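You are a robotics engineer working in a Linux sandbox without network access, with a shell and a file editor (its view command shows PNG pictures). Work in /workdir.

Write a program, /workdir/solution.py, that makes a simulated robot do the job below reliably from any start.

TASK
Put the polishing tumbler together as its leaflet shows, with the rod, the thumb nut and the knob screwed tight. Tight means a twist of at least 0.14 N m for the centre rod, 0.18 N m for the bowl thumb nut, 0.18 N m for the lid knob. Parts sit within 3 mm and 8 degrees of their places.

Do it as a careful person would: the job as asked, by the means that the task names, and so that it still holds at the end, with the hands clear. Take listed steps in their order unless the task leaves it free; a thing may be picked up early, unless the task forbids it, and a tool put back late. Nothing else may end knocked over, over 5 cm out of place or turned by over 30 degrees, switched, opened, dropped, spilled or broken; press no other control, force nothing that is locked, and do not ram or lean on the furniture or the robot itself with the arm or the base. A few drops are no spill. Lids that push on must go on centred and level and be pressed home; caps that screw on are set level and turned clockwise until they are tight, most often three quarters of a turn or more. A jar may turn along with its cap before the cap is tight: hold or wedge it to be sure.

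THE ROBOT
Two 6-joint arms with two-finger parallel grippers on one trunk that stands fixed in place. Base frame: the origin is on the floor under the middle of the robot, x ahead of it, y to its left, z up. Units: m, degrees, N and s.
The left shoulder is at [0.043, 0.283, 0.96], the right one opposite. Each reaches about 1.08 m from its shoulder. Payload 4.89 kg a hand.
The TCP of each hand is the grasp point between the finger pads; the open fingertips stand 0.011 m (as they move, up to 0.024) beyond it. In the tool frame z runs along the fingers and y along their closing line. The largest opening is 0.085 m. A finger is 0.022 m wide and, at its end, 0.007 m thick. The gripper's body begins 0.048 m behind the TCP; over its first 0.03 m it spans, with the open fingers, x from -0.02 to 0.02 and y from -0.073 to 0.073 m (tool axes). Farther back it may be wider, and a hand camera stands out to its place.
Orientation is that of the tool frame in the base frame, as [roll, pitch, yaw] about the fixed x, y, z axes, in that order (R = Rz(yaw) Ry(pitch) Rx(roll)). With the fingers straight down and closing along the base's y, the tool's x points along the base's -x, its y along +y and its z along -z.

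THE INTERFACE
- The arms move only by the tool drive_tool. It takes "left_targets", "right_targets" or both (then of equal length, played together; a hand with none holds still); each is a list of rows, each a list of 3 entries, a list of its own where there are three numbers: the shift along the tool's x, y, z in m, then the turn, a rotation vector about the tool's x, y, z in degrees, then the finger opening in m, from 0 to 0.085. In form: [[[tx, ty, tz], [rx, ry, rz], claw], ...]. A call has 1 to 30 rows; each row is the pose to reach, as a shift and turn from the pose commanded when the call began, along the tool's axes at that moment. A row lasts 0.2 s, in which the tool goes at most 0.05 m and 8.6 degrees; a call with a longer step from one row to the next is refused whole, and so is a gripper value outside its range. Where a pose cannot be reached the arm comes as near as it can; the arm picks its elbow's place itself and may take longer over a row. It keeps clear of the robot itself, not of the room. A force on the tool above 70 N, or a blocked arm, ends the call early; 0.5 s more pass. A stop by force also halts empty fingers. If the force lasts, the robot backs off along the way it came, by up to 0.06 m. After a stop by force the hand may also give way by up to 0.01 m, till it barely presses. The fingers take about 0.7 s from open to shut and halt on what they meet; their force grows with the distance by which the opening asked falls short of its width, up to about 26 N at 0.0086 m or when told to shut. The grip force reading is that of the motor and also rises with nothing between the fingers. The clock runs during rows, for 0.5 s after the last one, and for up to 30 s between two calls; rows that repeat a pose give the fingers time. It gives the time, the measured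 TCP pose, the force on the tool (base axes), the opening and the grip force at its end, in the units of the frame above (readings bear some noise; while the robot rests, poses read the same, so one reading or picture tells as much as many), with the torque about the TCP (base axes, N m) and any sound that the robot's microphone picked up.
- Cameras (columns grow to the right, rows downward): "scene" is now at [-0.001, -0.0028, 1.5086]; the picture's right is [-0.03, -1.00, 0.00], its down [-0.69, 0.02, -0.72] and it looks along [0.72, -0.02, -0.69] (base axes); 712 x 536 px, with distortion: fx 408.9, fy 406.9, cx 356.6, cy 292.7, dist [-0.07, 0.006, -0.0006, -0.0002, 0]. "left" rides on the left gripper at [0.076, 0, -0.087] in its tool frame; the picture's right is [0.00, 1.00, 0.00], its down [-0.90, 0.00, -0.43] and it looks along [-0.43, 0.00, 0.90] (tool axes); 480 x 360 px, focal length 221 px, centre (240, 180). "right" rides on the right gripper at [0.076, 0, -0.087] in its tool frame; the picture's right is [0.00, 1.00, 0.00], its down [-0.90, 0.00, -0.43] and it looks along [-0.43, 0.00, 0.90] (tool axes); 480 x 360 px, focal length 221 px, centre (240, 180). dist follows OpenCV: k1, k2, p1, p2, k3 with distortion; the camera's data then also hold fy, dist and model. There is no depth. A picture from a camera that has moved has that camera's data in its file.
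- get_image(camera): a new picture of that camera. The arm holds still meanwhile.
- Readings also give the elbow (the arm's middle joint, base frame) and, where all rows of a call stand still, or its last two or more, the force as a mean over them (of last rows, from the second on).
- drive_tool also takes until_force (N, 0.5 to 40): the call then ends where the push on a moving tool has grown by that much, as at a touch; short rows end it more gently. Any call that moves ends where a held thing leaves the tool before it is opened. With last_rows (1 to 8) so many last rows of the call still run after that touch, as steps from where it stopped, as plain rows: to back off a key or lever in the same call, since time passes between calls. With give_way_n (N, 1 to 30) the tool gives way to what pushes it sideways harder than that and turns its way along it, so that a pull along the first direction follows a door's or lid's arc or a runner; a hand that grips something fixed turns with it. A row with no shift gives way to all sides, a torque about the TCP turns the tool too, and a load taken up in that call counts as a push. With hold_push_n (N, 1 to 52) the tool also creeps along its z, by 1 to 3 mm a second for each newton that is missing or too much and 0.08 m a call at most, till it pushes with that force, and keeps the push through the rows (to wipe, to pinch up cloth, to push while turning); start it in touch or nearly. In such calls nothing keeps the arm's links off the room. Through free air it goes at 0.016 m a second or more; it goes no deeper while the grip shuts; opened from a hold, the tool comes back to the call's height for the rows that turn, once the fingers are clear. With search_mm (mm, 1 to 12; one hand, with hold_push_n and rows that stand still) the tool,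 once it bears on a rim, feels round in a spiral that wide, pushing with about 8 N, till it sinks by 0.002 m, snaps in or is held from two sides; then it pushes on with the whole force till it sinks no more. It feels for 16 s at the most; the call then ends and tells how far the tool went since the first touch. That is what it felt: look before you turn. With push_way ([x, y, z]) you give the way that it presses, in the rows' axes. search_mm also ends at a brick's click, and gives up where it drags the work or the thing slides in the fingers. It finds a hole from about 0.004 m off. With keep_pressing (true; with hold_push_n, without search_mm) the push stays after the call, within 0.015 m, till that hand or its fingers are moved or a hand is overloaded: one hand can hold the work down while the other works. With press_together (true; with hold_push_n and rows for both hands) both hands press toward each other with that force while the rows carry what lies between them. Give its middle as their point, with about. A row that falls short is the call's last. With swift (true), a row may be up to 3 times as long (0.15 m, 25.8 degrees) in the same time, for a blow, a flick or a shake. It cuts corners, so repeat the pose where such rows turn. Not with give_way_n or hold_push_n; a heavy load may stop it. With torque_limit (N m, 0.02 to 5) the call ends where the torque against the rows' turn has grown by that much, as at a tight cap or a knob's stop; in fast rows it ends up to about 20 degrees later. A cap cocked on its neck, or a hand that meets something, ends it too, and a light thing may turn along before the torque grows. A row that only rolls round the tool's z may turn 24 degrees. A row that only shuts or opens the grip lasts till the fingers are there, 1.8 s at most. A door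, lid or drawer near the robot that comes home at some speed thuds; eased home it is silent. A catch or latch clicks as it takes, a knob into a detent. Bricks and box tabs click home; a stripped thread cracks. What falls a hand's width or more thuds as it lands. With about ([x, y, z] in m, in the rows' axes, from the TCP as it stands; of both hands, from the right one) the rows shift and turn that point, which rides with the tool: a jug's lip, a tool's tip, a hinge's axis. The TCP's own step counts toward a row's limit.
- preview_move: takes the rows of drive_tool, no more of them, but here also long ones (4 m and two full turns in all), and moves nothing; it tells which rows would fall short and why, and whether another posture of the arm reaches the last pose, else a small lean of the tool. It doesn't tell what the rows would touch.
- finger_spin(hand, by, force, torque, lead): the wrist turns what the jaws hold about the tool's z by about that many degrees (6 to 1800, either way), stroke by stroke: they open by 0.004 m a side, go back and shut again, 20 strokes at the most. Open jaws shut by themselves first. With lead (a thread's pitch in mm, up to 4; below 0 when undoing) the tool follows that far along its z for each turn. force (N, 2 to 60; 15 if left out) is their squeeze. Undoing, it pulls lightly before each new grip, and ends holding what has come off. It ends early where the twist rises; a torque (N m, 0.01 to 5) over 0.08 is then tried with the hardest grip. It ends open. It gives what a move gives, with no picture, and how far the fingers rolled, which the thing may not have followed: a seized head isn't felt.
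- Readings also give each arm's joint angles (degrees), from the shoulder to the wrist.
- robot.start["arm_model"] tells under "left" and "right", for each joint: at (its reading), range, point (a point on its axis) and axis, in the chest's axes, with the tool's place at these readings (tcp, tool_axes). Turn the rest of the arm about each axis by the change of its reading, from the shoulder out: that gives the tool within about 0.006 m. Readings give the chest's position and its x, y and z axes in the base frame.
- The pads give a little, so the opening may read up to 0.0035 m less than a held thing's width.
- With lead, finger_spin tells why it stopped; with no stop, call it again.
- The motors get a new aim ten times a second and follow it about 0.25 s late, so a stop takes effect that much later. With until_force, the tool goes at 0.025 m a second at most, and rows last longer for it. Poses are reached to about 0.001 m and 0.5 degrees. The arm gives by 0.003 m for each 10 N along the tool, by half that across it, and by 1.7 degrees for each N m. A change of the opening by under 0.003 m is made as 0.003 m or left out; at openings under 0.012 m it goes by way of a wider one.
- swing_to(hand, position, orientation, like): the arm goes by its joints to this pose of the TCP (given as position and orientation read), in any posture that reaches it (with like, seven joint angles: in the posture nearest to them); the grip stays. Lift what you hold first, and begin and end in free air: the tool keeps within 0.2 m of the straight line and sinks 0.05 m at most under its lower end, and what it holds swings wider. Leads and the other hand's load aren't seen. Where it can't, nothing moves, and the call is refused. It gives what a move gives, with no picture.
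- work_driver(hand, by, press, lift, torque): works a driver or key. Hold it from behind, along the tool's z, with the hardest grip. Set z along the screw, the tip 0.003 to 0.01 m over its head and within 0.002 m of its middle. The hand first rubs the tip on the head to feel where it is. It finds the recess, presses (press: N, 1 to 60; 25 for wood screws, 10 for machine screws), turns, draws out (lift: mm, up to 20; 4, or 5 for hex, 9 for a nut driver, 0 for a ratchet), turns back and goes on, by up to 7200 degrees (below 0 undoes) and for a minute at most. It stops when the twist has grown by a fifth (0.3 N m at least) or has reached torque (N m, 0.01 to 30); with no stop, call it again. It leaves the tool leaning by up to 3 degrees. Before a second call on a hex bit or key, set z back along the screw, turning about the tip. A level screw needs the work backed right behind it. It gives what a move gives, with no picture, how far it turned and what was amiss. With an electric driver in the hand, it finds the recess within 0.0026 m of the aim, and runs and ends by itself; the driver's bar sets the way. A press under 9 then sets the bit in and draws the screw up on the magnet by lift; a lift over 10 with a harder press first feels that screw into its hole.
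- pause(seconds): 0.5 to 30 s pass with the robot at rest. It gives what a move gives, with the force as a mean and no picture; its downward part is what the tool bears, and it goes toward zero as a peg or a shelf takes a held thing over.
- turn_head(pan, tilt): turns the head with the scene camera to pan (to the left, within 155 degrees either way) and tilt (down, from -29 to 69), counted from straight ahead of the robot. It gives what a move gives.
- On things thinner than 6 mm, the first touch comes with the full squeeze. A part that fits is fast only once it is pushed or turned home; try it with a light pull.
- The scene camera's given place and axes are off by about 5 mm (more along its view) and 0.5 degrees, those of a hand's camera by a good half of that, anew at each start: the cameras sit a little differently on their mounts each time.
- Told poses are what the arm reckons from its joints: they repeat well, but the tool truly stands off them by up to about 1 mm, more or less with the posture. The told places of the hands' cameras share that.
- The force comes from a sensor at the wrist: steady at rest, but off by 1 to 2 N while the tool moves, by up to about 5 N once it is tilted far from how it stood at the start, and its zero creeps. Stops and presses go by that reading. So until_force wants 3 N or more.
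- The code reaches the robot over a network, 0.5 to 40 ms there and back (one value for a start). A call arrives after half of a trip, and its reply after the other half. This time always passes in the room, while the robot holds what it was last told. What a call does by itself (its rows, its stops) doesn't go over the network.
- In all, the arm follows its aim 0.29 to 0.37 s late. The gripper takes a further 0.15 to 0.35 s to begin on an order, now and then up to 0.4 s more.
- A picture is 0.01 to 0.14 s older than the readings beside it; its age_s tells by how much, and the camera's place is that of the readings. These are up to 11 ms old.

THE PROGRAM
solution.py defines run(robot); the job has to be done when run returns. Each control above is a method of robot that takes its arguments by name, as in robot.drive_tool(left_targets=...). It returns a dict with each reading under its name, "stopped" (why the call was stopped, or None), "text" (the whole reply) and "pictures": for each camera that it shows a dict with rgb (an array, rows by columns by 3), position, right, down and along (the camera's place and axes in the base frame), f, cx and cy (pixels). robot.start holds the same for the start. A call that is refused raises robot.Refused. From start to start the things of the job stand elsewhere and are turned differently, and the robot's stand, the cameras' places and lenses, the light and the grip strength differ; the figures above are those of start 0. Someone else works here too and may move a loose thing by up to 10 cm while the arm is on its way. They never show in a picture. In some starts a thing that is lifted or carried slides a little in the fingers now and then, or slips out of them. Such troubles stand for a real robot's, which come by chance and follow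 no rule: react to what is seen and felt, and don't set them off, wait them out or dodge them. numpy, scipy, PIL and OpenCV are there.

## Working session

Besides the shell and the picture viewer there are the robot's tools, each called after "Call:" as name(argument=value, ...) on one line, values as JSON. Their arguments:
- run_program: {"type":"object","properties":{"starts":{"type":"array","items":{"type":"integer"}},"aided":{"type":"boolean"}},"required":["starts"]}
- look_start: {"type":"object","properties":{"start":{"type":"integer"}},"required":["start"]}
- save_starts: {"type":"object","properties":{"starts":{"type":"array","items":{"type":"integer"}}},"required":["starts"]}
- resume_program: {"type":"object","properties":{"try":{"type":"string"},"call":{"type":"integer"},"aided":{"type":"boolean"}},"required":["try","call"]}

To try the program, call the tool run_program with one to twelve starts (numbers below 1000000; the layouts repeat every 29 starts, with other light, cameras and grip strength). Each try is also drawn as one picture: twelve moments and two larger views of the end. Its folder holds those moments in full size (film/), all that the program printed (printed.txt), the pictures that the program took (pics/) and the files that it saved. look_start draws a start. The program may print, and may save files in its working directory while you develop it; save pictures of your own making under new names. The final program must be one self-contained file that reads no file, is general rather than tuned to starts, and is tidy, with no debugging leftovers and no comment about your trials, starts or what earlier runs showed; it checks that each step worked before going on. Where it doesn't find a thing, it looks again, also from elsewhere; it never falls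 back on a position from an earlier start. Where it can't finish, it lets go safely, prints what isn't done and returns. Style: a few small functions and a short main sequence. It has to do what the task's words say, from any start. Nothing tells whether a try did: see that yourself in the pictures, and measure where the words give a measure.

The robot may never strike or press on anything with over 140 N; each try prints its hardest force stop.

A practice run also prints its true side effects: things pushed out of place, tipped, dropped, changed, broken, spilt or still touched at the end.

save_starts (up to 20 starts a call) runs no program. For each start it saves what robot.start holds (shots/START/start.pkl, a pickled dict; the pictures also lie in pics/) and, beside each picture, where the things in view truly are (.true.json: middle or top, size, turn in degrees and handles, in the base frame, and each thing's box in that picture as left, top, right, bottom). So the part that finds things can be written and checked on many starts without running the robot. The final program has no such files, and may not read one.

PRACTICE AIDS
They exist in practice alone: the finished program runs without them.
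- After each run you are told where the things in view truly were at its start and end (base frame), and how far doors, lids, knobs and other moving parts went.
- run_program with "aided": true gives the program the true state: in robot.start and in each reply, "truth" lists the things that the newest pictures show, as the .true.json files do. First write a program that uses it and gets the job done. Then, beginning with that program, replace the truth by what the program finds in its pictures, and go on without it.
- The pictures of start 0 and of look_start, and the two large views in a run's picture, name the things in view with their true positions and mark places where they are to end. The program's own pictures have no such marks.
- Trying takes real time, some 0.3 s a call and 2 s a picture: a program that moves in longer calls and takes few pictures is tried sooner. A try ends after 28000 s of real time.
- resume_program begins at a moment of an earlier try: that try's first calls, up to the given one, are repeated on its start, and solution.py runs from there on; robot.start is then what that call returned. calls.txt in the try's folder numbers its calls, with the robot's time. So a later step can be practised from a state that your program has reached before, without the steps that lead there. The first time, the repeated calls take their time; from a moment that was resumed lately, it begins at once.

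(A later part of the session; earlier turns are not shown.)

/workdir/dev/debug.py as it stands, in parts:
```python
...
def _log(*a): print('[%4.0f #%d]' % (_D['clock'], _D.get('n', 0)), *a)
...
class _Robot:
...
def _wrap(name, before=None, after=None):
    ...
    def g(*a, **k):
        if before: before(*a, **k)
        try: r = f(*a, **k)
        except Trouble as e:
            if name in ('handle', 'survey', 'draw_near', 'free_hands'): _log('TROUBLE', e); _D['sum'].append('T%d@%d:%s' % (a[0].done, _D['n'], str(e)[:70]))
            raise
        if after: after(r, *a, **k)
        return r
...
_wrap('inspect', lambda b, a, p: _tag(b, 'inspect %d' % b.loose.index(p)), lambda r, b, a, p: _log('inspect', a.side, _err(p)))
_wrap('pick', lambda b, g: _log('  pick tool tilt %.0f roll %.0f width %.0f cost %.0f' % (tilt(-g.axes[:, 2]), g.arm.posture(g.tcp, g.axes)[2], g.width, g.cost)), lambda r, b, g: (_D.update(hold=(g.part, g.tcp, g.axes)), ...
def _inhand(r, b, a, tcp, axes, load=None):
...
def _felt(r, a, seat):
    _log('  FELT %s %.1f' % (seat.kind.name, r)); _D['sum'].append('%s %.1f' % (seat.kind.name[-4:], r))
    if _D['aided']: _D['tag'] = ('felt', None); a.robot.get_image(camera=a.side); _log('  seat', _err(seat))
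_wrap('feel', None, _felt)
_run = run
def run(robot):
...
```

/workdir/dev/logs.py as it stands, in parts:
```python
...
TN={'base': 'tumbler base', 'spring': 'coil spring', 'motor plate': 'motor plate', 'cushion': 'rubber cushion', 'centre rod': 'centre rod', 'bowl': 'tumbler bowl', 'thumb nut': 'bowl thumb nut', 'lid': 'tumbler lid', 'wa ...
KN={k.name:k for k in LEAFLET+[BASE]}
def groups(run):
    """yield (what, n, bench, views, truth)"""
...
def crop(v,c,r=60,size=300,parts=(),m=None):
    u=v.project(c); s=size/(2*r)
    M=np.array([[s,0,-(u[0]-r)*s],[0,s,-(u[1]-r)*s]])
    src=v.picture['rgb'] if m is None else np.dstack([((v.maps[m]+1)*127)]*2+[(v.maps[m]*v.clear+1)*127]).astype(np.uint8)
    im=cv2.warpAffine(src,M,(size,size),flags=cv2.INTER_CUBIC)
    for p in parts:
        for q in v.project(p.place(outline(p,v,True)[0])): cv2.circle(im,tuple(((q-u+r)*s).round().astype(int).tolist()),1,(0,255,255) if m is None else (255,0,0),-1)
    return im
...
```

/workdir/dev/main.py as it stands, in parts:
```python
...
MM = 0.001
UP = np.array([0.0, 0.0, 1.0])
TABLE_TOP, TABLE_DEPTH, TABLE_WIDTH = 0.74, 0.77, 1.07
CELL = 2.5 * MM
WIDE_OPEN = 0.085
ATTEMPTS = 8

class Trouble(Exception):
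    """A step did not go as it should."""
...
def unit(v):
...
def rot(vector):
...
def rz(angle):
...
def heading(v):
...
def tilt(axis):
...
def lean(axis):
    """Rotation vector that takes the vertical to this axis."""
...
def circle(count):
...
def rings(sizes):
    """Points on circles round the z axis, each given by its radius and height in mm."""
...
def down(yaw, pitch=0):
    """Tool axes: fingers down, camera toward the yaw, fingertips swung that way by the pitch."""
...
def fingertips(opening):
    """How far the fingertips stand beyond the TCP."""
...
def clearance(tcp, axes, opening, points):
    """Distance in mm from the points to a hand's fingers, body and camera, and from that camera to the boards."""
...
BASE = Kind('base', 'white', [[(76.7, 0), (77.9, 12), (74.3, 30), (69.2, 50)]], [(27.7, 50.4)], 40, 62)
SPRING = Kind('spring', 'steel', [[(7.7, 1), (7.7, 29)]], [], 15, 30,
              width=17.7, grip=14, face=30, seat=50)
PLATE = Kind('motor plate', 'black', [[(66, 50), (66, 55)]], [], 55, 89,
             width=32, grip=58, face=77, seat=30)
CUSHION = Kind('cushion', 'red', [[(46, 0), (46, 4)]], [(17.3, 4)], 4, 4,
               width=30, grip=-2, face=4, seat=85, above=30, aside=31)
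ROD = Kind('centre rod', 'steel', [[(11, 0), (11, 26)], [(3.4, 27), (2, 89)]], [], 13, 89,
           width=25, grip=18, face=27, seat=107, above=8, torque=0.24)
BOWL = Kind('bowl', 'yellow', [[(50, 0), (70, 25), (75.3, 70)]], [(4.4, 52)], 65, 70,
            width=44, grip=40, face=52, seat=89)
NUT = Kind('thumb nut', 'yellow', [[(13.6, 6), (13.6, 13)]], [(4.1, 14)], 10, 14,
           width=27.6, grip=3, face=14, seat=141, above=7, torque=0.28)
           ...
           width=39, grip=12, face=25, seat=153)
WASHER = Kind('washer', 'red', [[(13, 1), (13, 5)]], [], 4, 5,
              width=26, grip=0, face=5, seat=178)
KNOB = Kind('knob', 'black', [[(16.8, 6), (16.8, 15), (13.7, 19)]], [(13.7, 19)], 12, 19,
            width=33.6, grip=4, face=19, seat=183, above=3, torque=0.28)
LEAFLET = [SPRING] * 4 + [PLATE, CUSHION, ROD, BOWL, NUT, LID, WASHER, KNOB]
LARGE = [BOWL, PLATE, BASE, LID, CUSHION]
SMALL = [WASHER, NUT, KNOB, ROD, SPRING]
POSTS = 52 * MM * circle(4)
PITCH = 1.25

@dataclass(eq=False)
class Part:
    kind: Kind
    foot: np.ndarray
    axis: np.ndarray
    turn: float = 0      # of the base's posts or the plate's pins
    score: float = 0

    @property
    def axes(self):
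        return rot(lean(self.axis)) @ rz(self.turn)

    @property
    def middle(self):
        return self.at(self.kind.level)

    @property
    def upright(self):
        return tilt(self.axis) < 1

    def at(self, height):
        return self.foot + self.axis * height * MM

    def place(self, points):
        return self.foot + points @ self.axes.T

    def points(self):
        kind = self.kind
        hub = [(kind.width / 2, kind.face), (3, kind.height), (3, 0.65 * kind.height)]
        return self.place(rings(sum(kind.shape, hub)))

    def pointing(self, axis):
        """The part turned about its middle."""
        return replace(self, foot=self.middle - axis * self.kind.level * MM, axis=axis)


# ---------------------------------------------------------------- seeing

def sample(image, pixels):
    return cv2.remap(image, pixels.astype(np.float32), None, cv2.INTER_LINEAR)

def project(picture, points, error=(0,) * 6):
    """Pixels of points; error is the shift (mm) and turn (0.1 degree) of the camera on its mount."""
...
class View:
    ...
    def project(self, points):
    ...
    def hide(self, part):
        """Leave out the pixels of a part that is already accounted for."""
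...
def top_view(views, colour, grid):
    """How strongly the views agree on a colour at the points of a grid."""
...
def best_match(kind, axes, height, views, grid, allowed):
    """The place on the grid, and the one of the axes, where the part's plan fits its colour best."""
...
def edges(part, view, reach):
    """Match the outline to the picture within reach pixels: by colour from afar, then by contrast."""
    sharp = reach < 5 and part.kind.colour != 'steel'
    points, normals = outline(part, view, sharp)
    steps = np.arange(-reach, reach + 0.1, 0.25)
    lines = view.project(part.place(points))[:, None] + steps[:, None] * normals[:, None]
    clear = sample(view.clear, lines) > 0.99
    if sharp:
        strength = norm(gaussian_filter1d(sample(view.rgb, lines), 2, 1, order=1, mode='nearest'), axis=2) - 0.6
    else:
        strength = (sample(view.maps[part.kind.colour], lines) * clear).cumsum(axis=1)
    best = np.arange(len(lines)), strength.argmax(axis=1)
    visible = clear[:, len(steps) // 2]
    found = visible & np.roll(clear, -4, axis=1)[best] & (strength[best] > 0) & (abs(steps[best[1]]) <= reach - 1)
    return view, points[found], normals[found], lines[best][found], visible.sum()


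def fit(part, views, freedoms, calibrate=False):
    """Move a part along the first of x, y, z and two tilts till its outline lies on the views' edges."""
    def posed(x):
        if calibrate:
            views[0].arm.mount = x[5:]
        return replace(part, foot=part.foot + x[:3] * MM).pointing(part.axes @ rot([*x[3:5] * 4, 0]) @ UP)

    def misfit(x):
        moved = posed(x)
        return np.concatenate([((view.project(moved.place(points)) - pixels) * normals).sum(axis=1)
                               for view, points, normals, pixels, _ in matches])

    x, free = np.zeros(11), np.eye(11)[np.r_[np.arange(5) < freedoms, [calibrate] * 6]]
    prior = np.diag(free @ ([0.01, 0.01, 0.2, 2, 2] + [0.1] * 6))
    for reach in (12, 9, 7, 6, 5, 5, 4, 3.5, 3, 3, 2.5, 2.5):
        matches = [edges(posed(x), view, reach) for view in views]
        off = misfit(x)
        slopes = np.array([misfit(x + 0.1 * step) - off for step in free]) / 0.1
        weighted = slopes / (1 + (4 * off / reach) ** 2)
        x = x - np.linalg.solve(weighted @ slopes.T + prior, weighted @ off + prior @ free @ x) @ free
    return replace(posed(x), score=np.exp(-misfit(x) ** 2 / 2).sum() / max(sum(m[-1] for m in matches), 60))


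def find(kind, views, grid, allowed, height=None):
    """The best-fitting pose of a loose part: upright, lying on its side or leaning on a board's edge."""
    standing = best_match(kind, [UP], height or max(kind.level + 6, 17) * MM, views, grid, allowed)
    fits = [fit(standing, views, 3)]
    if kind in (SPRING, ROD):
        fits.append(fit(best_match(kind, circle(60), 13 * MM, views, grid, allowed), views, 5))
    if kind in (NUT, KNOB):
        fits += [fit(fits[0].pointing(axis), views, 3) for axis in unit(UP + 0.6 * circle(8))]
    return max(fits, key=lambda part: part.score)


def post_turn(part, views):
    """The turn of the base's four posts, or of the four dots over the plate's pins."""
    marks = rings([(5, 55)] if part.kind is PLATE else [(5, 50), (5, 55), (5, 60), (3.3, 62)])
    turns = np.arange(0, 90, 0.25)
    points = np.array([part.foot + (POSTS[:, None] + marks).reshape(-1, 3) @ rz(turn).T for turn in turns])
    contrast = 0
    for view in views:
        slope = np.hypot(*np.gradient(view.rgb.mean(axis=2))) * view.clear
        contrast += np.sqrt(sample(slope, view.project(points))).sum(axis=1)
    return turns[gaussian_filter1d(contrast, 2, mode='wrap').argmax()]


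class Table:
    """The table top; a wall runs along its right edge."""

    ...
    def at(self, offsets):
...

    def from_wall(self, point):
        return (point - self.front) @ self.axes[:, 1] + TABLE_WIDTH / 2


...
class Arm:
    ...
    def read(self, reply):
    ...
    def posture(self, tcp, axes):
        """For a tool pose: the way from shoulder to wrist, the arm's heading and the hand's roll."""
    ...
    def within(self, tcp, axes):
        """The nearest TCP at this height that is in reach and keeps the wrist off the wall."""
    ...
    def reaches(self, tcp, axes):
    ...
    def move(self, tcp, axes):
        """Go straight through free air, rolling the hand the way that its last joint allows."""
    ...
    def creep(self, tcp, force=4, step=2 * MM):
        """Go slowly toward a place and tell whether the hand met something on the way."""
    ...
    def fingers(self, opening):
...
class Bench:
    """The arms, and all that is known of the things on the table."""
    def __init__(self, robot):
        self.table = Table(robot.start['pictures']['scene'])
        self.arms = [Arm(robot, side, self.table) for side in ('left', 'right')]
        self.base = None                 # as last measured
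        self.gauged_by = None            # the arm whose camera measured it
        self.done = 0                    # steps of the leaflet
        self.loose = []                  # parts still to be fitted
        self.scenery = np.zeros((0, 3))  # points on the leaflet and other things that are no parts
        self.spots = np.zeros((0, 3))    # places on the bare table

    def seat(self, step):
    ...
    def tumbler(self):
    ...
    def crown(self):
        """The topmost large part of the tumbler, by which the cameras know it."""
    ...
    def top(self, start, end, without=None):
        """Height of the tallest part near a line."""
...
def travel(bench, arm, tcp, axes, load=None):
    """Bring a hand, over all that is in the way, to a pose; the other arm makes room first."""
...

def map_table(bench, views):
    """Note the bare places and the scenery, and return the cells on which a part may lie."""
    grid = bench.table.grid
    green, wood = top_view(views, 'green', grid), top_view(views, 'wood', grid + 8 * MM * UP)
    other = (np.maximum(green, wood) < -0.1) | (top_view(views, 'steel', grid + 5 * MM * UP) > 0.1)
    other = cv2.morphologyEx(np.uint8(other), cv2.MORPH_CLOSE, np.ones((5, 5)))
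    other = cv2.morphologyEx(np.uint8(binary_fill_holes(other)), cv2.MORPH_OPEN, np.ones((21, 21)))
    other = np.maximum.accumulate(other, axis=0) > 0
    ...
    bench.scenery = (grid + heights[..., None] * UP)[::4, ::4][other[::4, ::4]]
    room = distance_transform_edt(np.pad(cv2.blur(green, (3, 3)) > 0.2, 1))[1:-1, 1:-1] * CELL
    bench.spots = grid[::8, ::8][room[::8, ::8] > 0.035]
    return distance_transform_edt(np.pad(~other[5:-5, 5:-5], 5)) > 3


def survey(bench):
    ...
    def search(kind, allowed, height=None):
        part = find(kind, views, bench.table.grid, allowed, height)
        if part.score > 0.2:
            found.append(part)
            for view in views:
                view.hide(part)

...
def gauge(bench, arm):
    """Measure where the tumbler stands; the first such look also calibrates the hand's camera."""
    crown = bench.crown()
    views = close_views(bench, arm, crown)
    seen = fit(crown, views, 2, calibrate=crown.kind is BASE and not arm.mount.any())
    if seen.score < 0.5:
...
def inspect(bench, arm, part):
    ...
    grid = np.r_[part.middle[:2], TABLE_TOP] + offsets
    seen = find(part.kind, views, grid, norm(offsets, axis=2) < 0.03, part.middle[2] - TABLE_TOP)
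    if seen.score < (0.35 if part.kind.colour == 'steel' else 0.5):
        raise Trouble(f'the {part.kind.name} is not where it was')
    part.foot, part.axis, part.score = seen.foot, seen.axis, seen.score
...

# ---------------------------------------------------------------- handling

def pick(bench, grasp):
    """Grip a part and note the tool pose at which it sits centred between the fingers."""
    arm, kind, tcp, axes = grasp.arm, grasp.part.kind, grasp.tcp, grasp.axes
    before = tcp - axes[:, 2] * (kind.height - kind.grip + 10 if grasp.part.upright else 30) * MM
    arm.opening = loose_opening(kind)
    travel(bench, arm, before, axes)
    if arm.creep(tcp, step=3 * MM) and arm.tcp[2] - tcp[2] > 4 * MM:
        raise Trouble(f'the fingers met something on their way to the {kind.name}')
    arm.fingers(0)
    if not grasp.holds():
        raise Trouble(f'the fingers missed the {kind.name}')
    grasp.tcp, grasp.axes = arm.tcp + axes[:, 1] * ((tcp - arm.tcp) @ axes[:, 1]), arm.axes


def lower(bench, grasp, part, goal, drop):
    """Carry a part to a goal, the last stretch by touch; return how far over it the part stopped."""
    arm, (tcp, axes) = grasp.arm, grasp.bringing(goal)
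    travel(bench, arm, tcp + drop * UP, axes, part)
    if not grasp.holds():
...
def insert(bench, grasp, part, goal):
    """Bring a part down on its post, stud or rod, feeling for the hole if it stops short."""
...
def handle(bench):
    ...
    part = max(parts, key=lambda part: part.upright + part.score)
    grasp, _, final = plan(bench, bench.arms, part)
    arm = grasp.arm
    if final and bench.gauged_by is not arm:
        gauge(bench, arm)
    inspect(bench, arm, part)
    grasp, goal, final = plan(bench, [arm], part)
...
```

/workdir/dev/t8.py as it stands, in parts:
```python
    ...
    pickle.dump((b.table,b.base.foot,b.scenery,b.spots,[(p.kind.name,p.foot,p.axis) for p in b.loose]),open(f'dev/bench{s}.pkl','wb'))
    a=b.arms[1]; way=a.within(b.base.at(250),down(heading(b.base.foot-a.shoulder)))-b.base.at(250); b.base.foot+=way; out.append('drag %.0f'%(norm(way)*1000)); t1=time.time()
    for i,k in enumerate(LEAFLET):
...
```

```bash
cd /workdir && cat > dev/ed.py <<'EOF'
class Ed:
    def __init__(s,f='/workdir/dev/main.py'): s.f=f; s.t=open(f).read()
    def __enter__(s): return s
    def __exit__(s,e,*a):
        if not e: open(s.f,'w').write(s.t)
    def r(s,a,b):
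        assert s.t.count(a)==1,(s.t.count(a),a); s.t=s.t.replace(a,b)
    def span(s,a,b,new):
        i=s.t.index(a); j=s.t.index(b,i); s.t=s.t[:i]+new+s.t[j:]
    def fn(s,name,new):
        i=s.t.index('\ndef '+name+'(')+1; j=s.t.find('\n\n\n',i)
        s.t=s.t[:i]+new.strip('\n')+(s.t[j:] if j>0 else '\n') if new else s.t[:i]+s.t[j+3:]
EOF
python3 - <<'EOF'
import sys; sys.path.insert(0,'dev')
from ed import Ed
with Ed() as e:
    e.r("[[(66, 50), (66, 55)]], [], 55, 89,","[[(66, 50), (66, 55)], [(22, 0), (22, 50)], [(16, 55), (16, 77)]], [], 55, 89,")
    e.r("[[(11, 0), (11, 26)], [(3.4, 27), (2, 89)]]","[[(12.3, 0), (12.3, 27)], [(3.4, 27), (2.4, 89)]]")
    e.r("[[(50, 0), (70, 25), (75.3, 70)]]","[[(51, 0), (72, 25), (75.3, 70)]]")
    e.r("[[(13.6, 6), (13.6, 13)]], [(4.1, 14)]","[[(13.6, 5), (13.6, 13.5)], [(9, 0), (9, 4)]], [(4.1, 14), (4.1, 0), (9, 0)]")
    e.r("""[[(16.8, 6), (16.8, 15), (13.7, 19)]], [(13.7, 19)], 12, 19,
            width""","""[[(16.8, 5), (16.8, 15), (13.7, 19)], [(11, 0), (11, 4)]],
            [(13.7, 19), (11, 0), (4, 0)], 12, 19, width""")
    e.r("ATTEMPTS = 8","ATTEMPTS = 14")
    e.fn('outline','''
def border(part, view, piece):
    """Points of a convex piece, in the part's frame, that lie on its border in a view; their pixels and normals."""
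    pixels = view.project(part.place(piece))
    hull = cv2.convexHull(pixels.astype(np.float32), returnPoints=False)[:, 0]
    hull = np.r_[hull, hull[0]]
    sides = np.diff(pixels[hull], axis=0)
    way = np.r_[0, (norm(sides, axis=1) + 2).cumsum()]
    stops = np.linspace(0, way[-1], int(min(way[-1] / 4, 100)), endpoint=False)
    points = [np.interp(stops, way, column) for column in np.c_[piece, pixels][hull].T]
    return np.c_[np.transpose(points), unit(sides[np.searchsorted(way, stops, 'right') - 1, ::-1] * (1, -1))]


def outline(part, view, with_rims):
    """The same for the outline of a whole part."""
    kind = part.kind
    pieces = [rings(piece) for piece in kind.shape]
    if kind is ROD:     # the lower half of its socket mirrors the ground
        pieces[0] = pieces[0][part.place(pieces[0])[:, 2] > part.middle[2] - 2 * MM]
    borders, shown = [border(part, view, piece) for piece in pieces], []
    for own in borders:
        for other in [other for other in borders if other is not own]:
            own = own[((own[:, None, 3:5] - other[:, 3:5]) * other[:, 5:]).sum(axis=2).max(axis=1) > 1]
        shown.append(own)
    from_above = (view.picture['position'] - part.middle) @ part.axis > 0
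    for radius, height in kind.rims:
        if with_rims and from_above == (height > 0):
            own = border(part, view, rings([(radius, height)]))
            shown.append(own[(cdist(own[:, 3:5], np.vstack(shown)[:, 3:5]) > 3).all(axis=1)])
    return np.hsplit(np.vstack(shown), [3, 5])
''')
    e.r("""    points, normals = outline(part, view, sharp)
""","""    points, pixels, normals = outline(part, view, sharp)
""")
    e.r("lines = view.project(part.place(points))[:, None] + steps","lines = pixels[:, None] + steps")
    e.r("""    for reach in (12, 9, 7, 6, 5, 5, 4, 3.5, 3, 3, 2.5, 2.5):""","""    for reach in (*far, 12, 9, 7, 6, 5, 5, 4, 3.5, 3, 3, 2.5, 2.5):""")
    e.r("def fit(part, views, freedoms, calibrate=False):","def fit(part, views, freedoms, far=(), calibrate=False):")
    e.fn('find','''
def find(kind, views, grid, allowed, height=None):
    """The best-fitting pose of a part that stands or, if it is a long one, lies."""
    fits = [fit(best_match(kind, [UP], height or max(kind.level + 6, 17) * MM, views, grid, allowed), views, 3)]
    if kind in (SPRING, ROD):
        fits.append(fit(best_match(kind, circle(60), height or 15 * MM, views, grid, allowed), views, 5))
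    return max(fits, key=lambda part: part.score)


def any_way_up(part, views):
    """The part as it was found, unless it fits clearly better leaning, on its side or upside down."""
    axes = np.r_[[UP, -UP], *(unit(circle(8) + rise * UP) for rise in (1.6, 0.5, -0.5, -1.6))]
    far = (40, 30, 20) if part.kind in LARGE else (16,)
    other = max((fit(part.pointing(axis), views, 5, far) for axis in axes), key=lambda other: other.score)
    return other if other.score > part.score + 0.06 and other.axis @ part.axis < 0.995 else part


def settle(part):
    """Put a part that is seen at about the height of the table or of a board right on it."""
    if part.kind is SPRING and abs(part.axis[2]) < 0.17:
        part = part.pointing(unit(part.axis * (1, 1, 0)))
    bias = 2 * MM * (part.kind.colour == 'steel')
    gap = min((part.bottom - bias - TABLE_TOP - floor for floor in (0, BOARD)), key=abs)
    return replace(part, foot=part.foot - (bias + gap * (abs(gap) < 3 * MM)) * UP)
''')
    e.r("TABLE_TOP, TABLE_DEPTH, TABLE_WIDTH = 0.74, 0.77, 1.07\n","TABLE_TOP, TABLE_DEPTH, TABLE_WIDTH = 0.74, 0.77, 1.07\nBOARD = 8 * MM\n")
    e.r('''    @property
    def upright(self):''','''    @property
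    def bottom(self):
        return self.points()[:, 2].min()

    @property
    def upright(self):''')
with Ed('dev/logs.py') as e:
    e.r("v.project(p.place(outline(p,v,True)[0]))","outline(p,v,True)[1]")
EOF
cat > dev/t12.py <<'EOF'
from logs import *
import time
rows=[]
def err(p,T):
    c=p.at(p.kind.height/2); T=[t for t in T if t['name']==TN[p.kind.name]]
    if not T: return 'no truth sc %.2f'%p.score
    t=min(T,key=lambda t:norm(c-t['centre'])); return 'sc %.2f e%s t%.0f/%d'%(p.score,(c-t['centre'])*1000,tilt(p.axis),t['tilt'])
if __name__=='__main__':
  for run in sys.argv[2:]:
    for what,name,n,load,T in groups(run):
        if name and any(w in name for w in sys.argv[1].split(',')):
            b,V=load(); part=b.loose[int(what.split()[1])]; t0=time.time()
            for view, other in product(V, b.tumbler() + b.loose):
                if other is not part and norm((other.foot - part.foot)[:2]) > 0.01: view.hide(other)
            offsets = np.dstack([*np.mgrid[-60:61, -60:61] * CELL, np.zeros((121, 121))])
            grid = np.r_[part.middle[:2], TABLE_TOP] + offsets
            p = find(part.kind, V, grid, norm(offsets, axis=2) < 0.03, part.middle[2] - TABLE_TOP)
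            q=any_way_up(p,V)
            print(run,n,name,err(p,T),'|',err(q,T) if q is not p else '','| settled',err(settle(q),T)[8:],'%.0fs'%(time.time()-t0),flush=True)
EOF
export OMP_NUM_THREADS=1; (timeout 560 python3 dev/t12.py rod,nut,knob,spring 010_start0 010_start2 > /tmp/a.txt 2>&1 & timeout 560 python3 dev/t12.py rod,nut,knob,plate,washer 010_start3 010_start8 > /tmp/b.txt 2>&1; wait); cat /tmp/a.txt /tmp/b.txt
```

```text
010_start0 51 spring sc 0.65 e[-0.9 -1.   2.7] t0/0 |  | settled e[-0.9 -1.  -1. ] t0/0 2s
010_start0 76 spring sc 0.55 e[-0.9 -0.5  3.7] t0/0 |  | settled e[-0.9 -0.5 -1. ] t0/0 2s
010_start0 115 spring sc 0.62 e[ 0.2 -1.6  2.4] t0/0 |  | settled e[ 0.2 -1.6 -1. ] t0/0 2s
010_start0 139 spring sc 0.74 e[-0.7 -1.3  2.7] t86/90 |  | settled e[-0.7 -1.3  0.8] t90/90 2s
010_start0 163 spring sc 0.64 e[-1.1 -0.9  3.2] t88/90 |  | settled e[-1.1 -0.9  0.8] t90/90 2s
010_start0 300 centre rod sc 0.54 e[ 0.8 -0.2  1.1] t88/90 |  | settled e[ 0.8 -0.2  1.5] t88/90 3s
010_start0 324 centre rod sc 0.56 e[ 0.7 -0.3  1. ] t88/90 |  | settled e[ 0.7 -0.3  1.5] t88/90 4s
010_start0 355 centre rod sc 0.43 e[7.8 2.1 0.8] t88/90 |  | settled e[ 7.8  2.1 -1.2] t88/90 4s
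010_start0 381 centre rod sc 0.82 e[-0.5 -0.3 -0.7] t0/0 |  | settled e[-0.5 -0.3 -2.7] t0/0 4s
010_start0 415 centre rod sc 0.32 e[  2.3  -2.4 -21.3] t90/58 | sc 0.47 e[-0.5 -1.  -3.3] t58/58 | settled e[-0.5 -1.  -5.3] t58/58 3s
010_start2 30 spring sc 0.72 e[-0.7  1.4  3.5] t0/0 |  | settled e[-0.7  1.4 -1. ] t0/0 2s
010_start2 56 spring sc 0.62 e[0.1 0.9 3.7] t0/0 |  | settled e[ 0.1  0.9 -1. ] t0/0 2s
010_start2 80 spring sc 0.65 e[-0.9  1.4  3.2] t0/0 |  | settled e[-0.9  1.4 -1. ] t0/0 3s
010_start2 105 spring sc 0.71 e[0.7 1.3 3. ] t94/90 |  | settled e[0.7 1.3 0.8] t90/90 2s
010_start2 225 centre rod sc 0.47 e[1.6 1.5 0.8] t88/90 |  | settled e[ 1.6  1.5 -1.2] t88/90 4s
010_start2 245 centre rod sc 0.65 e[-0.2  0.2 -0.5] t0/0 |  | settled e[-0.2  0.2  0.5] t0/0 4s
010_start2 297 thumb nut sc 0.80 e[ 0.1 -0.  -0.2] t0/0 |  | settled e[ 0.1 -0.   0. ] t0/0 4s
010_start2 371 knob sc 0.78 e[0.6 0.5 0.6] t0/0 |  | settled e[0.6 0.5 0.5] t0/0 3s
010_start3 153 motor plate sc 0.97 e[ 0.4 -0.3 -0.2] t0/0 |  | settled e[ 0.4 -0.3  0.5] t0/0 7s
010_start3 208 centre rod sc 0.58 e[0.1 0.5 1. ] t89/90 |  | settled e[0.1 0.5 0.7] t89/90 3s
010_start3 240 centre rod sc 0.59 e[-0.1  0.3  0.9] t88/90 |  | settled e[-0.1  0.3  1.5] t88/90 3s
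010_start3 267 centre rod sc 0.77 e[-0.3  0.7 -1. ] t0/0 |  | settled e[-0.3  0.7 -3. ] t0/0 3s
010_start3 298 centre rod sc 0.78 e[-0.5  0.6 -1. ] t0/0 |  | settled e[-0.5  0.6 -3. ] t0/0 4s
010_start3 329 centre rod sc 0.75 e[-0.3  0.5 -1.1] t0/0 |  | settled e[-0.3  0.5 -3.1] t0/0 4s
010_start3 360 centre rod sc 0.76 e[-0.5  0.6 -0.5] t0/0 |  | settled e[-0.5  0.6  0.5] t0/0 4s
010_start3 411 thumb nut sc 0.55 e[ 0.7 -0.9 -1.3] t0/34 | sc 0.88 e[0.8 0.1 0.1] t34/34 | settled e[ 0.8  0.1 -0.2] t34/34 4s
010_start3 431 thumb nut sc 0.83 e[0.6 0.4 1.5] t0/0 |  | settled e[0.6 0.4 0. ] t0/0 4s
010_start3 481 washer sc 0.93 e[0.2 0.2 0.3] t0/0 |  | settled e[0.2 0.2 0.3] t0/0 3s
010_start3 504 knob sc 0.80 e[0.2 0.2 1.2] t0/0 |  | settled e[0.2 0.2 0.5] t0/0 4s
010_start8 135 motor plate sc 0.98 e[-0.5 -0.9 -0.2] t0/0 |  | settled e[-0.5 -0.9  0.5] t0/0 5s
010_start8 190 centre rod sc 0.62 e[-0.3  0.6  0.8] t87/90 |  | settled e[-0.3  0.6 -1.2] t87/90 3s
010_start8 210 centre rod sc 0.41 e[ 0.1  0.4 -0.1] t86/90 |  | settled e[ 0.1  0.4 -2.1] t86/90 3s
010_start8 230 centre rod sc 0.73 e[ 0.2 -0.1 -1.2] t0/0 |  | settled e[ 0.2 -0.1 -3.2] t0/0 3s
010_start8 283 thumb nut sc 0.76 e[ 0.4 -0.4 -0.1] t0/0 |  | settled e[ 0.4 -0.4  0. ] t0/0 3s
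010_start8 334 washer sc 0.90 e[ 0.3 -0.2  0.4] t0/0 |  | settled e[ 0.3 -0.2  0.4] t0/0 2s
010_start8 357 knob sc 0.79 e[ 0.5 -0.2  1.2] t0/0 |  | settled e[ 0.5 -0.2  0.5] t0/0 3s
```

```bash
cd /workdir && python3 - <<'EOF'
import sys; sys.path.insert(0,'dev')
from ed import Ed
with Ed() as e:
    e.r("width=17.7, grip=14","width=17, grip=14")
    e.r("[(17.3, 4)], 4, 4,","[(17.3, 4), (17.3, 0)], 2, 4,")
    e.r("[[(13, 1), (13, 5)]], [], 4, 5,","[[(13, 0.5), (13, 5)]], [], 2.5, 5,")
    e.r("POSTS = 52","REVERSIBLE = [SPRING, CUSHION, WASHER]\nPOSTS = 52")
    e.fn('settle','''
def settle(part):
    """Take a part that is seen about level, or about on the table or a board, as being just so."""
    if part.kind in REVERSIBLE and part.axis[2] < 0:
        part = part.pointing(-part.axis)
    if tilt(part.axis) < 5:
        part = part.pointing(UP)
    if part.kind in (SPRING, ROD) and abs(part.axis[2]) * part.kind.height < 7:
        part = part.pointing(unit(part.axis * (1, 1, 0)))
    bias = 2.5 * MM * (part.kind is SPRING)     # its underside mirrors the ground
    gap = min((part.bottom - bias - TABLE_TOP - floor for floor in (0, BOARD)), key=abs)
    return replace(part, foot=part.foot - (bias + gap * (abs(gap) < 3 * MM)) * UP)
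''')
    e.r("        self.spots = np.zeros((0, 3))    # places on the bare table\n","        self.spots = np.zeros((0, 3))    # bare, flat places\n        self.failed = []                 # grasps that came to nothing\n")
    e.span("    room = distance_transform_edt(np.pad(cv2.blur","    return distance_transform_edt(np.pad(~other",'''    plain = bench.table.from_wall(grid) < bench.table.from_wall(bench.base.foot)     # the other board has pegs
    bench.spots = np.r_[roomy(grid, cv2.blur(green, (3, 3)) > 0.2), roomy(grid + BOARD * UP, plain & (wood > 0))]
''')
    e.r("top_view(views, 'wood', grid + 8 * MM * UP)","top_view(views, 'wood', grid + BOARD * UP)")
    e.r("def map_table(",'''def roomy(grid, bare):
    room = distance_transform_edt(np.pad(bare, 1))[1:-1, 1:-1] * CELL
    return grid[::6, ::6][room[::6, ::6] > 0.025]


def map_table(''')
    e.r("calibrate=crown.kind is BASE and not arm.mount.any())","calibrate=not arm.mount.any())")
    e.r("""    seen = find(part.kind, views, grid, norm(offsets, axis=2) < 0.03, part.middle[2] - TABLE_TOP)
""","""    seen = find(part.kind, views, grid, norm(offsets, axis=2) < 0.03, part.middle[2] - TABLE_TOP)
    seen = settle(any_way_up(seen, views))
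""")
    e.span("@dataclass(eq=False)\nclass Grasp","# ---------------------------------------------------------------- handling",'''@dataclass(eq=False)
class Grasp:
    arm: Arm
    part: Part           # as it sits once the fingers have shut
    tcp: np.ndarray
    axes: np.ndarray
    width: float         # of the part between the fingers
    opening: float       # of the fingers on their way there
    bite: float          # how far they overlap the part
    cost: float

    def bringing(self, goal):
        """The tool pose that brings the part to a goal."""
        turn = goal.axes @ self.part.axes.T
        return goal.foot + turn @ (self.tcp - self.part.foot), turn @ self.axes

    def holds(self):
        return abs(self.arm.width - self.width) < 3.5 * MM

    def effort(self, goal, obstacles, rise=0.03):
        """Cost of holding the part at a goal and of raising it from there; infinite where that won't do."""
        tcp, axes = self.bringing(goal)
        slant, roll = tilt(-axes[:, 2]), abs(self.arm.posture(tcp, axes)[2])
        if slant > 56 or not (self.arm.reaches(tcp, axes) and self.arm.reaches(tcp + rise * UP, axes)):
            return np.inf
        room = clearance(tcp, axes, self.opening, obstacles)
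        return slant ** 1.5 / 5 + 100 * abs(axes[2, 1]) + (roll / 60) ** 3 + 100 / room if room > 1 else np.inf


def grips(part):
    """Places to grip a part: its height and width there, the offset, and the twist that shutting gives it."""
    kind = part.kind
    height = kind.grip + 7 if part.upright or kind in LARGE else kind.level
    shaft = product((45, 60, 75), [6], [0], range(-50, 51, 25)) if kind is ROD and not part.upright else ()
    return [(height, kind.width, aside, 0) for aside in {kind.aside, -kind.aside}] + list(shaft)


def grasps(arm, part):
    """Each way in which fingers can close on a part without touching the ground that it rests on."""
    kind, floor = part.kind, part.bottom
    if part.upright and floor > TABLE_TOP + BOARD + 4 * MM:     # on a stand
        floor -= 4 * MM
    pitches = range(-30, 31, 10) if part.upright or kind in LARGE else range(-180, 180, 9)
    for (height, width, aside, twist), spin in product(grips(part), range(0, 360, 15)):
        held = replace(part, axis=rz(twist) @ part.axis)
        held.foot = part.at(height) - height * MM * held.axis
        opening = (width + 12 + 0.6 * abs(twist)) * MM
        for axes in rot(lean(held.axis)) @ down(heading(held.axis) + spin) @ rot(np.outer(pitches, (0, 1, 0))):
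            if axes[2, 2] > -0.55 or abs(axes[2, 1]) > 0.6:
                continue
            aim, along = held.at(height) + aside * MM * axes[:, 1], held.axis @ axes
            spare = (aim[2] - floor - abs(axes[2, 1]) * (opening / 2 + 5 * MM)) / MM - 0.8
            beyond = (min(spare, 7 + abs(twist)) - 11 * abs(axes[2, 0])) / -axes[2, 2]
            if kind.colour != 'steel' and along[2] < -0.5:
                beyond = min(beyond, (height - kind.grip - 11 * abs(along[0])) / -along[2])
            bite = beyond + min(kind.height - height, 5) * abs(along[2])
            if bite > 2:
                tcp = aim + axes[:, 2] * (beyond * MM - fingertips(width * MM))
                yield Grasp(arm, held, tcp, axes, width * MM, opening, bite * MM, height + 2 * abs(twist) + 60 / bite)


def goals(bench, part):
    """Where to bring a part, in order of choice: to its seat, or to where it can be taken better."""
    kind, seat = part.kind, bench.seat(bench.done)
    seat.foot = seat.at(kind.above)
    if kind in REVERSIBLE:
        yield [seat, seat.pointing(-UP)], True
    elif tilt(part.axis) < (1 if kind is ROD else 70):
        yield [seat], True
    obstacles, table = bench.obstacles(part), bench.table
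    fitter = min(bench.arms, key=lambda arm: norm(arm.shoulder - seat.foot) + norm(arm.shoulder - part.foot))
    spots = [spot for spot in bench.spots if fitter.reaches(spot + 0.15 * UP, down(heading(spot - fitter.shoulder)))]
    spots.sort(key=lambda spot: norm(spot - part.foot) + norm(spot - seat.foot) + norm(spot - fitter.shoulder)
               - 10 * min(table.from_front(spot), 0.12))
    for swing in (None, 0, 45, -45, 90, -90, 135, -135, 180) if kind in SMALL else ():
        places = (Part(kind, spot, UP) if swing is None else
                  Part(kind, spot + kind.width / 2 * MM * UP, rz(heading(fitter.shoulder - spot) + swing)[:, 0])
                  for spot in spots)
        free = (place for place in places if table.from_front(place.points()).min() > 0.02
                and cdist(place.points()[::6, :2], obstacles[:, :2]).min() > 0.025)
        for _, place in zip(range(3), free):
            yield [place], False


def plan(bench, arms, part):
    """Choose a grasp and a goal for a part, and tell whether that goal is its seat."""
    obstacles = bench.obstacles(part)
    options = [grasp for arm in arms for grasp in grasps(arm, part)]
    for grasp in options:
        grasp.cost += grasp.effort(grasp.part, obstacles)
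        grasp.cost += 80 * sum(norm(grasp.tcp - failed.tcp) < 0.015 and norm(grasp.axes - failed.axes) < 0.8
                               for failed in bench.failed)
    options = sorted((grasp for grasp in options if grasp.cost < np.inf), key=lambda grasp: grasp.cost)
    for places, final in goals(bench, part):
        rise = bench.top(places[0].foot, places[0].foot, part) + 0.01 - places[0].foot[2] if final else 0.03
        around = obstacles[norm((obstacles - places[0].foot)[:, :2], axis=1) > 0.025]
        best, choice = np.inf, None
        for grasp, place in product(options, places):
            cost = grasp.cost + 20 * (grasp.arm is not bench.gauged_by)
            for spin in range(0, 360, 90 if part.kind is PLATE else 15) if cost < best else ():
                goal = replace(place, turn=place.turn + spin)
                total = cost + grasp.effort(goal, around, rise)
                if total < best:
                    best, choice = total, (grasp, goal, final)
        if choice:
            return choice
    raise Trouble(f'no hand gets at the {part.kind.name}')


''')
    e.r('''    def from_wall(self, point):''','''    def from_front(self, point):
        return (point - self.front) @ self.axes[:, 0]

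    def from_wall(self, point):''')
    e.fn('pick','''
def pick(bench, grasp):
    """Grip a part and note the tool pose at which it sits centred between the fingers."""
    arm, kind, tcp, axes = grasp.arm, grasp.part.kind, grasp.tcp, grasp.axes
    before = tcp - axes[:, 2] * (kind.height - kind.grip + 10 if grasp.part.upright else 35) * MM
    arm.opening = grasp.opening
    bench.failed.append(grasp)
    travel(bench, arm, before, axes)
    if arm.creep(tcp, step=3 * MM):
        if (tcp - arm.tcp) @ axes[:, 2] > grasp.bite:
            raise Trouble(f'the fingers met something on their way to the {kind.name}')
        arm.move(arm.tcp + MM * UP, axes)
    arm.fingers(0)
    if not grasp.holds():
        raise Trouble(f'the fingers missed the {kind.name}')
    bench.failed.pop()
    grasp.tcp, grasp.axes = arm.tcp + axes[:, 1] * ((tcp - arm.tcp) @ axes[:, 1]), arm.axes
''')
    e.r("""    if final and bench.gauged_by is not arm:
        gauge(bench, arm)
    inspect""","""    if bench.gauged_by is not arm:
        gauge(bench, arm)
    inspect""")
    e.r("""    grasp, _, final = plan(bench, bench.arms, part)
    arm = grasp.arm
""","""    arm = plan(bench, bench.arms, part)[0].arm
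""")
    e.r("""    if final and bench.gauged_by is not arm:
        return False
""","")
    e.r("            found.append(part)\n","            found.append(settle(part))\n")
with Ed('dev/debug.py') as e:
    e.r("_wrap('feel', None, _felt)\n","_wrap('feel', None, _felt); _wrap('handle'); _wrap('draw_near'); _wrap('free_hands')\n")
    e.r("width %.0f cost %.0f' % (tilt(-g.axes[:, 2]), g.arm.posture(g.tcp, g.axes)[2], g.width, g.cost)","width %.0f open %.0f bite %.1f cost %.0f' % (tilt(-g.axes[:, 2]), g.arm.posture(g.tcp, g.axes)[2], g.width * 1000, g.opening * 1000, g.bite * 1000, g.cost)")
    e.r("_D['sum'].append('%s %.1f' % (seat.kind.name[-4:], r))","_D['sum'].append('%.1f' % r)")
    e.r("str(e)[:70]","str(e).split('): ')[-1][:30]")
    e.r("_log('  gripped w %.1f' % (g.arm.width * 1000))","_log('  gripped w %.1f' % (g.arm.width * 1000), (g.tcp - TABLE_TOP * UP) * 1000)")
EOF
cat > dev/t13.py <<'EOF'
from logs import *
import time
class R: start=pickle.load(open('shots/0/start.pkl','rb'))
for s in map(int,sys.argv[1:]):
    b=Bench(R); b.table,foot,b.scenery,b.spots,L=pickle.load(open(f'dev/bench{s}.pkl','rb'))
    for a in b.arms: a.table=b.table
    b.base=Part(BASE,foot,UP); b.loose=[settle(Part(KN[n],f,a)) for n,f,a in L]; out=[]
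    a=b.arms[1]; b.base.foot+=a.within(b.base.at(250),down(heading(b.base.foot-a.shoulder)))-b.base.at(250); b.gauged_by=a
    for i,k in enumerate(LEAFLET):
        b.done=i; p=max([p for p in b.loose if p.kind is k],key=lambda p:p.upright+p.score); o=k.name[-4:]+'%d'%tilt(p.axis); t1=time.time()
        for _ in range(4):
            try: g,goal,final=plan(b,b.arms,p)
            except Trouble: o+=' NONE'; break
            o+=' %s%.0f>%.0f'%(g.arm.side[0],tilt(-g.axes[:,2]),tilt(-g.bringing(goal)[1][:,2]))+('(w%d o%d c%d)'%(g.width*1000,g.opening*1000,g.cost) if k is ROD else '')+'b%d'%(g.bite*1000)+('' if final else str((goal.foot*1000).astype(int)))
            p.foot,p.axis=goal.foot,goal.axis; b.gauged_by=g.arm
            if final: break
        b.loose.remove(p); out.append(o+' %.0fs'%(time.time()-t1))
    print(s,' | '.join(out),flush=True)
EOF
sed -i 's/^    a=b.arms\[1\]; way=/    continue\n    a=b.arms[1]; way=/' dev/t8.py
export OMP_NUM_THREADS=1; ((python3 dev/t8.py 29 31 32 4 >/dev/null; timeout 400 python3 dev/t13.py 29 31 32 4) > /tmp/a.txt 2>&1 & (python3 dev/t8.py 34 36 37 42 >/dev/null; timeout 400 python3 dev/t13.py 34 36 37 42) > /tmp/b.txt 2>&1; wait); cat /tmp/a.txt /tmp/b.txt
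```

```text
Traceback (most recent call last):
  File "/workdir/dev/t8.py", line 26, in <module>
    fit(Part(k,np.r_[t['centre'][:2],t['foot_top_z'][0]],UP),[View(p,A[side]) for p in P],3,True)
    ~~~^^^^^^^^^^^^^^^^^^^^^^^^^^^^^^^^^^^^^^^^^^^^^^^^^^^^^^^^^^^^^^^^^^^^^^^^^^^^^^^^^^^^^^^^^^
  File "/workdir/dev/main.py", line 356, in fit
    for reach in (*far, 12, 9, 7, 6, 5, 5, 4, 3.5, 3, 3, 2.5, 2.5):
                 ^^^^^^^^^^^^^^^^^^^^^^^^^^^^^^^^^^^^^^^^^^^^^^^^^
TypeError: Value after * must be an iterable, not bool
29 ring0 l10>10b10 1s | ring0 l0>0b11 0s | ring90 l36>54b3 0s | ring90 l36>54b3 0s | late0 l10>10b10 0s | hion0 l0>0b5 1s |  rod90 r17>9(w6 o33 c185)b5[775  68 752] r36>54(w25 o37 c102)b3[775  68 740] r0>0(w25 o37 c34)b11 6s | bowl0 r10>10b10 1s |  nut0 r0>0b10 0s | lid0 r0>0b11 1s | sher0 r0>0b4 0s | knob0 r0>0b11 0s
31 ring0 r0>0b11 1s | ring0 r0>0b11 0s | ring0 r0>0b11 1s | ring90 r36>54b3 0s | late0 r0>0b11 0s | hion0 r0>0b5 1s |  rod85 r31>54(w6 o33 c152)b14[ 586 -650  740] r0>0(w25 o37 c38)b11 4s | bowl0 r0>0b11 1s |  nut0 r0>0b10 1s | lid0 r0>0b11 1s | sher0 r10>10b3 1s | knob0 r0>0b11 0s
32 ring0 r10>10b10 1s | ring0 l0>0b11 1s | ring0 l0>0b11 1s | ring0 l10>10b10 2s | late0 l0>0b11 0s | hion0 l0>0b5 1s |  rod90 r23>18(w25 o37 c79)b4[745 -94 752] r36>54(w25 o37 c94)b3[745 -94 740] r0>0(w25 o37 c33)b11 7s | bowl0 r10>10b10 1s |  nut30 r5>36b3 0s | lid0 r0>0b11 0s | sher0 r0>0b4 0s | knob0 r0>0b11 0s
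4 ring0 r0>0b11 1s | ring0 r0>0b11 0s | ring0 r0>0b11 0s | ring0 r0>0b11 0s | late0 r0>0b11 0s | hion0 r0>0b5 1s |  rod90 r45>45(w6 o48 c215)b9[ 623 -641  740] r0>0(w25 o37 c37)b11 6s | bowl0 r0>0b11 0s |  nut0 r0>0b10 0s | lid0 r0>0b11 0s | sher0 r10>10b3 0s | knob30 r13>18b9 0s
Traceback (most recent call last):
  File "/workdir/dev/t8.py", line 26, in <module>
    fit(Part(k,np.r_[t['centre'][:2],t['foot_top_z'][0]],UP),[View(p,A[side]) for p in P],3,True)
    ~~~^^^^^^^^^^^^^^^^^^^^^^^^^^^^^^^^^^^^^^^^^^^^^^^^^^^^^^^^^^^^^^^^^^^^^^^^^^^^^^^^^^^^^^^^^^
  File "/workdir/dev/main.py", line 356, in fit
    for reach in (*far, 12, 9, 7, 6, 5, 5, 4, 3.5, 3, 3, 2.5, 2.5):
                 ^^^^^^^^^^^^^^^^^^^^^^^^^^^^^^^^^^^^^^^^^^^^^^^^^
TypeError: Value after * must be an iterable, not bool
34 ring0 l10>10b10 1s | ring0 l0>0b11 1s | ring0 l0>0b11 1s | ring90 l36>54b3 0s | late0 l10>10b10 0s | hion0 l0>0b5 1s |  rod97 r20>27(w6 o33 c135)b8[745 -94 752] r36>54(w25 o37 c94)b3[745 -94 740] r0>0(w25 o37 c33)b11 7s | bowl0 r10>10b10 1s |  nut0 r0>0b10 0s | lid0 r0>0b11 1s | sher0 r0>0b4 0s | knob30 r5>36b5 0s
36 ring0 l10>10b10 0s | ring0 l0>0b11 1s | ring0 l0>0b11 1s | ring0 l10>10b10 2s | late0 l0>0b11 0s | hion0 l0>0b5 1s |  rod90 r39>54(w6 o18 c175)b3[745 -94 740] r0>0(w25 o37 c33)b11 2s | bowl0 r10>10b10 1s |  nut0 r0>0b10 1s | lid0 r0>0b11 1s | sher0 r0>0b4 0s | knob30 r5>36b5 0s
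37 ring0 r0>0b11 1s | ring0 r10>10b10 1s | ring90 l36>54b3 0s | ring90 l36>54b3 1s | late0 l10>10b10 0s | hion0 l10>10b4 2s |  rod90 r18>18(w25 o37 c52)b5[ 732 -147  752] r36>54(w25 o37 c94)b3[ 732 -147  740] r0>0(w25 o37 c33)b11 8s | bowl0 r0>0b11 1s |  nut30 r14>18b7 0s | lid0 r0>0b11 1s | sher0 r0>0b4 0s | knob30 r13>18b9 0s
42 ring0 r10>10b10 1s | ring0 r0>0b11 1s | ring0 r0>0b11 1s | ring90 l36>54b3 0s | late0 l10>10b10 0s | hion0 l10>10b4 2s |  rod96 r30>9(w25 o37 c135)b2[ 794 -165  752] r36>54(w25 o37 c94)b3[ 775 -165  740] r0>0(w25 o37 c33)b11 5s | bowl0 r10>10b10 1s |  nut0 r0>0b10 0s | lid0 r0>0b11 1s | sher0 r0>0b4 0s | knob0 r0>0b11 0s
```

```bash
cd /workdir && python3 - <<'EOF'
import sys; sys.path.insert(0,'dev')
from ed import Ed
with Ed() as e:
    e.r("height = kind.grip + 7 if part.upright","height = min(kind.grip + 7, kind.face) if part.upright")
    e.r("beyond = (min(spare, 7 + abs(twist)) - 11 * abs(axes[2, 0])) / -axes[2, 2]","beyond = min((spare - 11 * abs(axes[2, 0])) / -axes[2, 2], 7 + 0.2 * abs(twist))")
    e.r("if kind.colour != 'steel' and along[2] < -0.5:","if along[2] < -0.5 and (part.upright or kind.colour != 'steel'):")
    e.r("min(kind.height - height, 5) * abs(along[2])","min(abs(kind.face - height), 8) * abs(along[2])")
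    e.r("if bite > 2:","if bite > 2.5 and beyond > -1:")
    e.r("@ axes[:, 2] > grasp.bite:","@ axes[:, 2] > 0.6 * grasp.bite:")
EOF
export OMP_NUM_THREADS=1; (timeout 400 python3 dev/t13.py 29 31 32 > /tmp/a.txt 2>&1 & timeout 400 python3 dev/t13.py 34 36 42 > /tmp/b.txt 2>&1; wait); cat /tmp/a.txt /tmp/b.txt; cat dev/main.py dev/debug.py > solution.py
```

```text
29 ring0 l10>10b13 1s | ring0 l0>0b14 0s | ring90 l45>45b5 0s | ring90 l45>45b5 0s | late0 l10>10b13 0s | hion0 l0>0b5 1s |  rod90 r17>9(w6 o33 c184)b5[775  68 752] l54>36(w6 o18 c142)b11[775  68 740] l10>10(w25 o37 c43)b7 8s | bowl0 r10>10b10 1s |  nut0 r0>0b10 0s | lid0 r0>0b12 1s | sher0 r0>0b4 0s | knob0 r0>0b14 0s
31 ring0 r0>0b14 1s | ring0 r0>0b14 0s | ring0 r0>0b14 1s | ring90 r45>45b5 0s | late0 r0>0b14 0s | hion0 r0>0b5 1s |  rod85 r31>54(w6 o33 c152)b15[ 586 -650  740] r0>0(w25 o37 c39)b8 4s | bowl0 r0>0b11 1s |  nut0 r0>0b10 1s | lid0 r0>0b12 1s | sher0 r10>10b3 1s | knob0 r0>0b14 0s
32 ring0 r10>10b13 1s | ring0 l0>0b14 1s | ring0 l0>0b14 1s | ring0 l10>10b13 2s | late0 l0>0b14 0s | hion0 l0>0b5 1s |  rod90 r23>18(w25 o37 c76)b4[745 -94 752] l45>45(w6 o18 c131)b11[745 -94 740] l0>0(w25 o37 c36)b8 8s | bowl0 r10>10b10 1s |  nut30 r5>36b3 0s | lid0 r0>0b12 0s | sher0 r0>0b4 0s | knob0 r0>0b14 0s
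34 ring0 l10>10b13 1s | ring0 l0>0b14 1s | ring0 l0>0b14 1s | ring90 l36>54b6 0s | late0 l10>10b13 0s | hion0 l0>0b5 1s |  rod97 r20>27(w6 o33 c134)b9[745 -94 752] l45>45(w6 o18 c130)b11[745 -94 740] l10>10(w25 o37 c44)b7 7s | bowl0 r10>10b10 1s |  nut0 r0>0b10 0s | lid0 r0>0b12 0s | sher0 r0>0b4 0s | knob30 r5>36b7 0s
36 ring0 l10>10b13 0s | ring0 l0>0b14 1s | ring0 l0>0b14 1s | ring0 l10>10b13 1s | late0 l0>0b14 0s | hion0 l0>0b5 0s |  rod90 r39>54(w6 o18 c171)b7[745 -94 740] r0>0(w25 o37 c35)b8 1s | bowl0 r10>10b10 1s |  nut0 r0>0b10 0s | lid0 r0>0b12 0s | sher0 r0>0b4 0s | knob30 r5>36b7 0s
42 ring0 r10>10b13 1s | ring0 r0>0b14 1s | ring0 r0>0b14 1s | ring90 l36>54b6 0s | late0 l10>10b13 0s | hion0 l10>10b4 1s |  rod96 r30>9(w25 o37 c130)b2[ 794 -165  752] l45>45(w6 o18 c141)b11[ 775 -165  740] l10>10(w25 o37 c43)b7 5s | bowl0 r10>10b10 1s |  nut0 r0>0b10 0s | lid0 r0>0b12 0s | sher0 r0>0b4 0s | knob0 r0>0b14 0s
```

```bash
cd /workdir && python3 - <<'EOF'
import sys; sys.path.insert(0,'dev')
from ed import Ed
with Ed() as e:
    e.r("""            cost = grasp.cost + 20 * (grasp.arm is not bench.gauged_by)
""","""            cost = grasp.cost + 20 * (grasp.arm is not bench.gauged_by)
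            if part.kind.torque and grasp.arm is not bench.turner:
                cost += np.inf if final else 100
""")
    e.r("        self.done = 0                    # steps","        self.turner = None               # the arm that turns the screws\n        self.done = 0                    # steps")
    e.r("    arm = min(bench.arms, key=lambda arm: sum(norm(part.foot - arm.shoulder) for part in [base, *screws]))\n","    arm = min(bench.arms, key=lambda arm: sum(norm(part.foot - arm.shoulder) for part in [base, *screws]))\n    bench.turner = arm\n")
    e.r("    spots = [spot for spot in bench.spots if fitter","    fitter = bench.turner if kind.torque else fitter\n    spots = [spot for spot in bench.spots if fitter")
EOF
sed -i 's/b.gauged_by=a$/b.gauged_by=b.turner=a/' dev/t13.py; timeout 400 python3 dev/t13.py 29 34; cat dev/main.py dev/debug.py > solution.py
```

```text
29 ring0 l10>10b13 1s | ring0 l0>0b14 0s | ring90 l45>45b5 0s | ring90 l45>45b5 0s | late0 l10>10b13 0s | hion0 l0>0b5 0s |  rod90 r17>9(w6 o33 c184)b5[775  68 752] r54>36(w6 o33 c208)b11[775  68 740] r0>0(w25 o37 c36)b8 6s | bowl0 r10>10b10 0s |  nut0 r0>0b10 0s | lid0 r0>0b12 0s | sher0 r0>0b4 0s | knob0 r0>0b14 0s
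34 ring0 l10>10b13 1s | ring0 l0>0b14 0s | ring0 l0>0b14 1s | ring90 l36>54b6 0s | late0 l10>10b13 0s | hion0 l0>0b5 0s |  rod97 r20>27(w6 o33 c134)b9[745 -94 752] r45>45(w6 o33 c188)b11[745 -94 740] r0>0(w25 o37 c35)b8 7s | bowl0 r10>10b10 1s |  nut0 r0>0b10 0s | lid0 r0>0b12 0s | sher0 r0>0b4 0s | knob30 r5>36b7 0s
```

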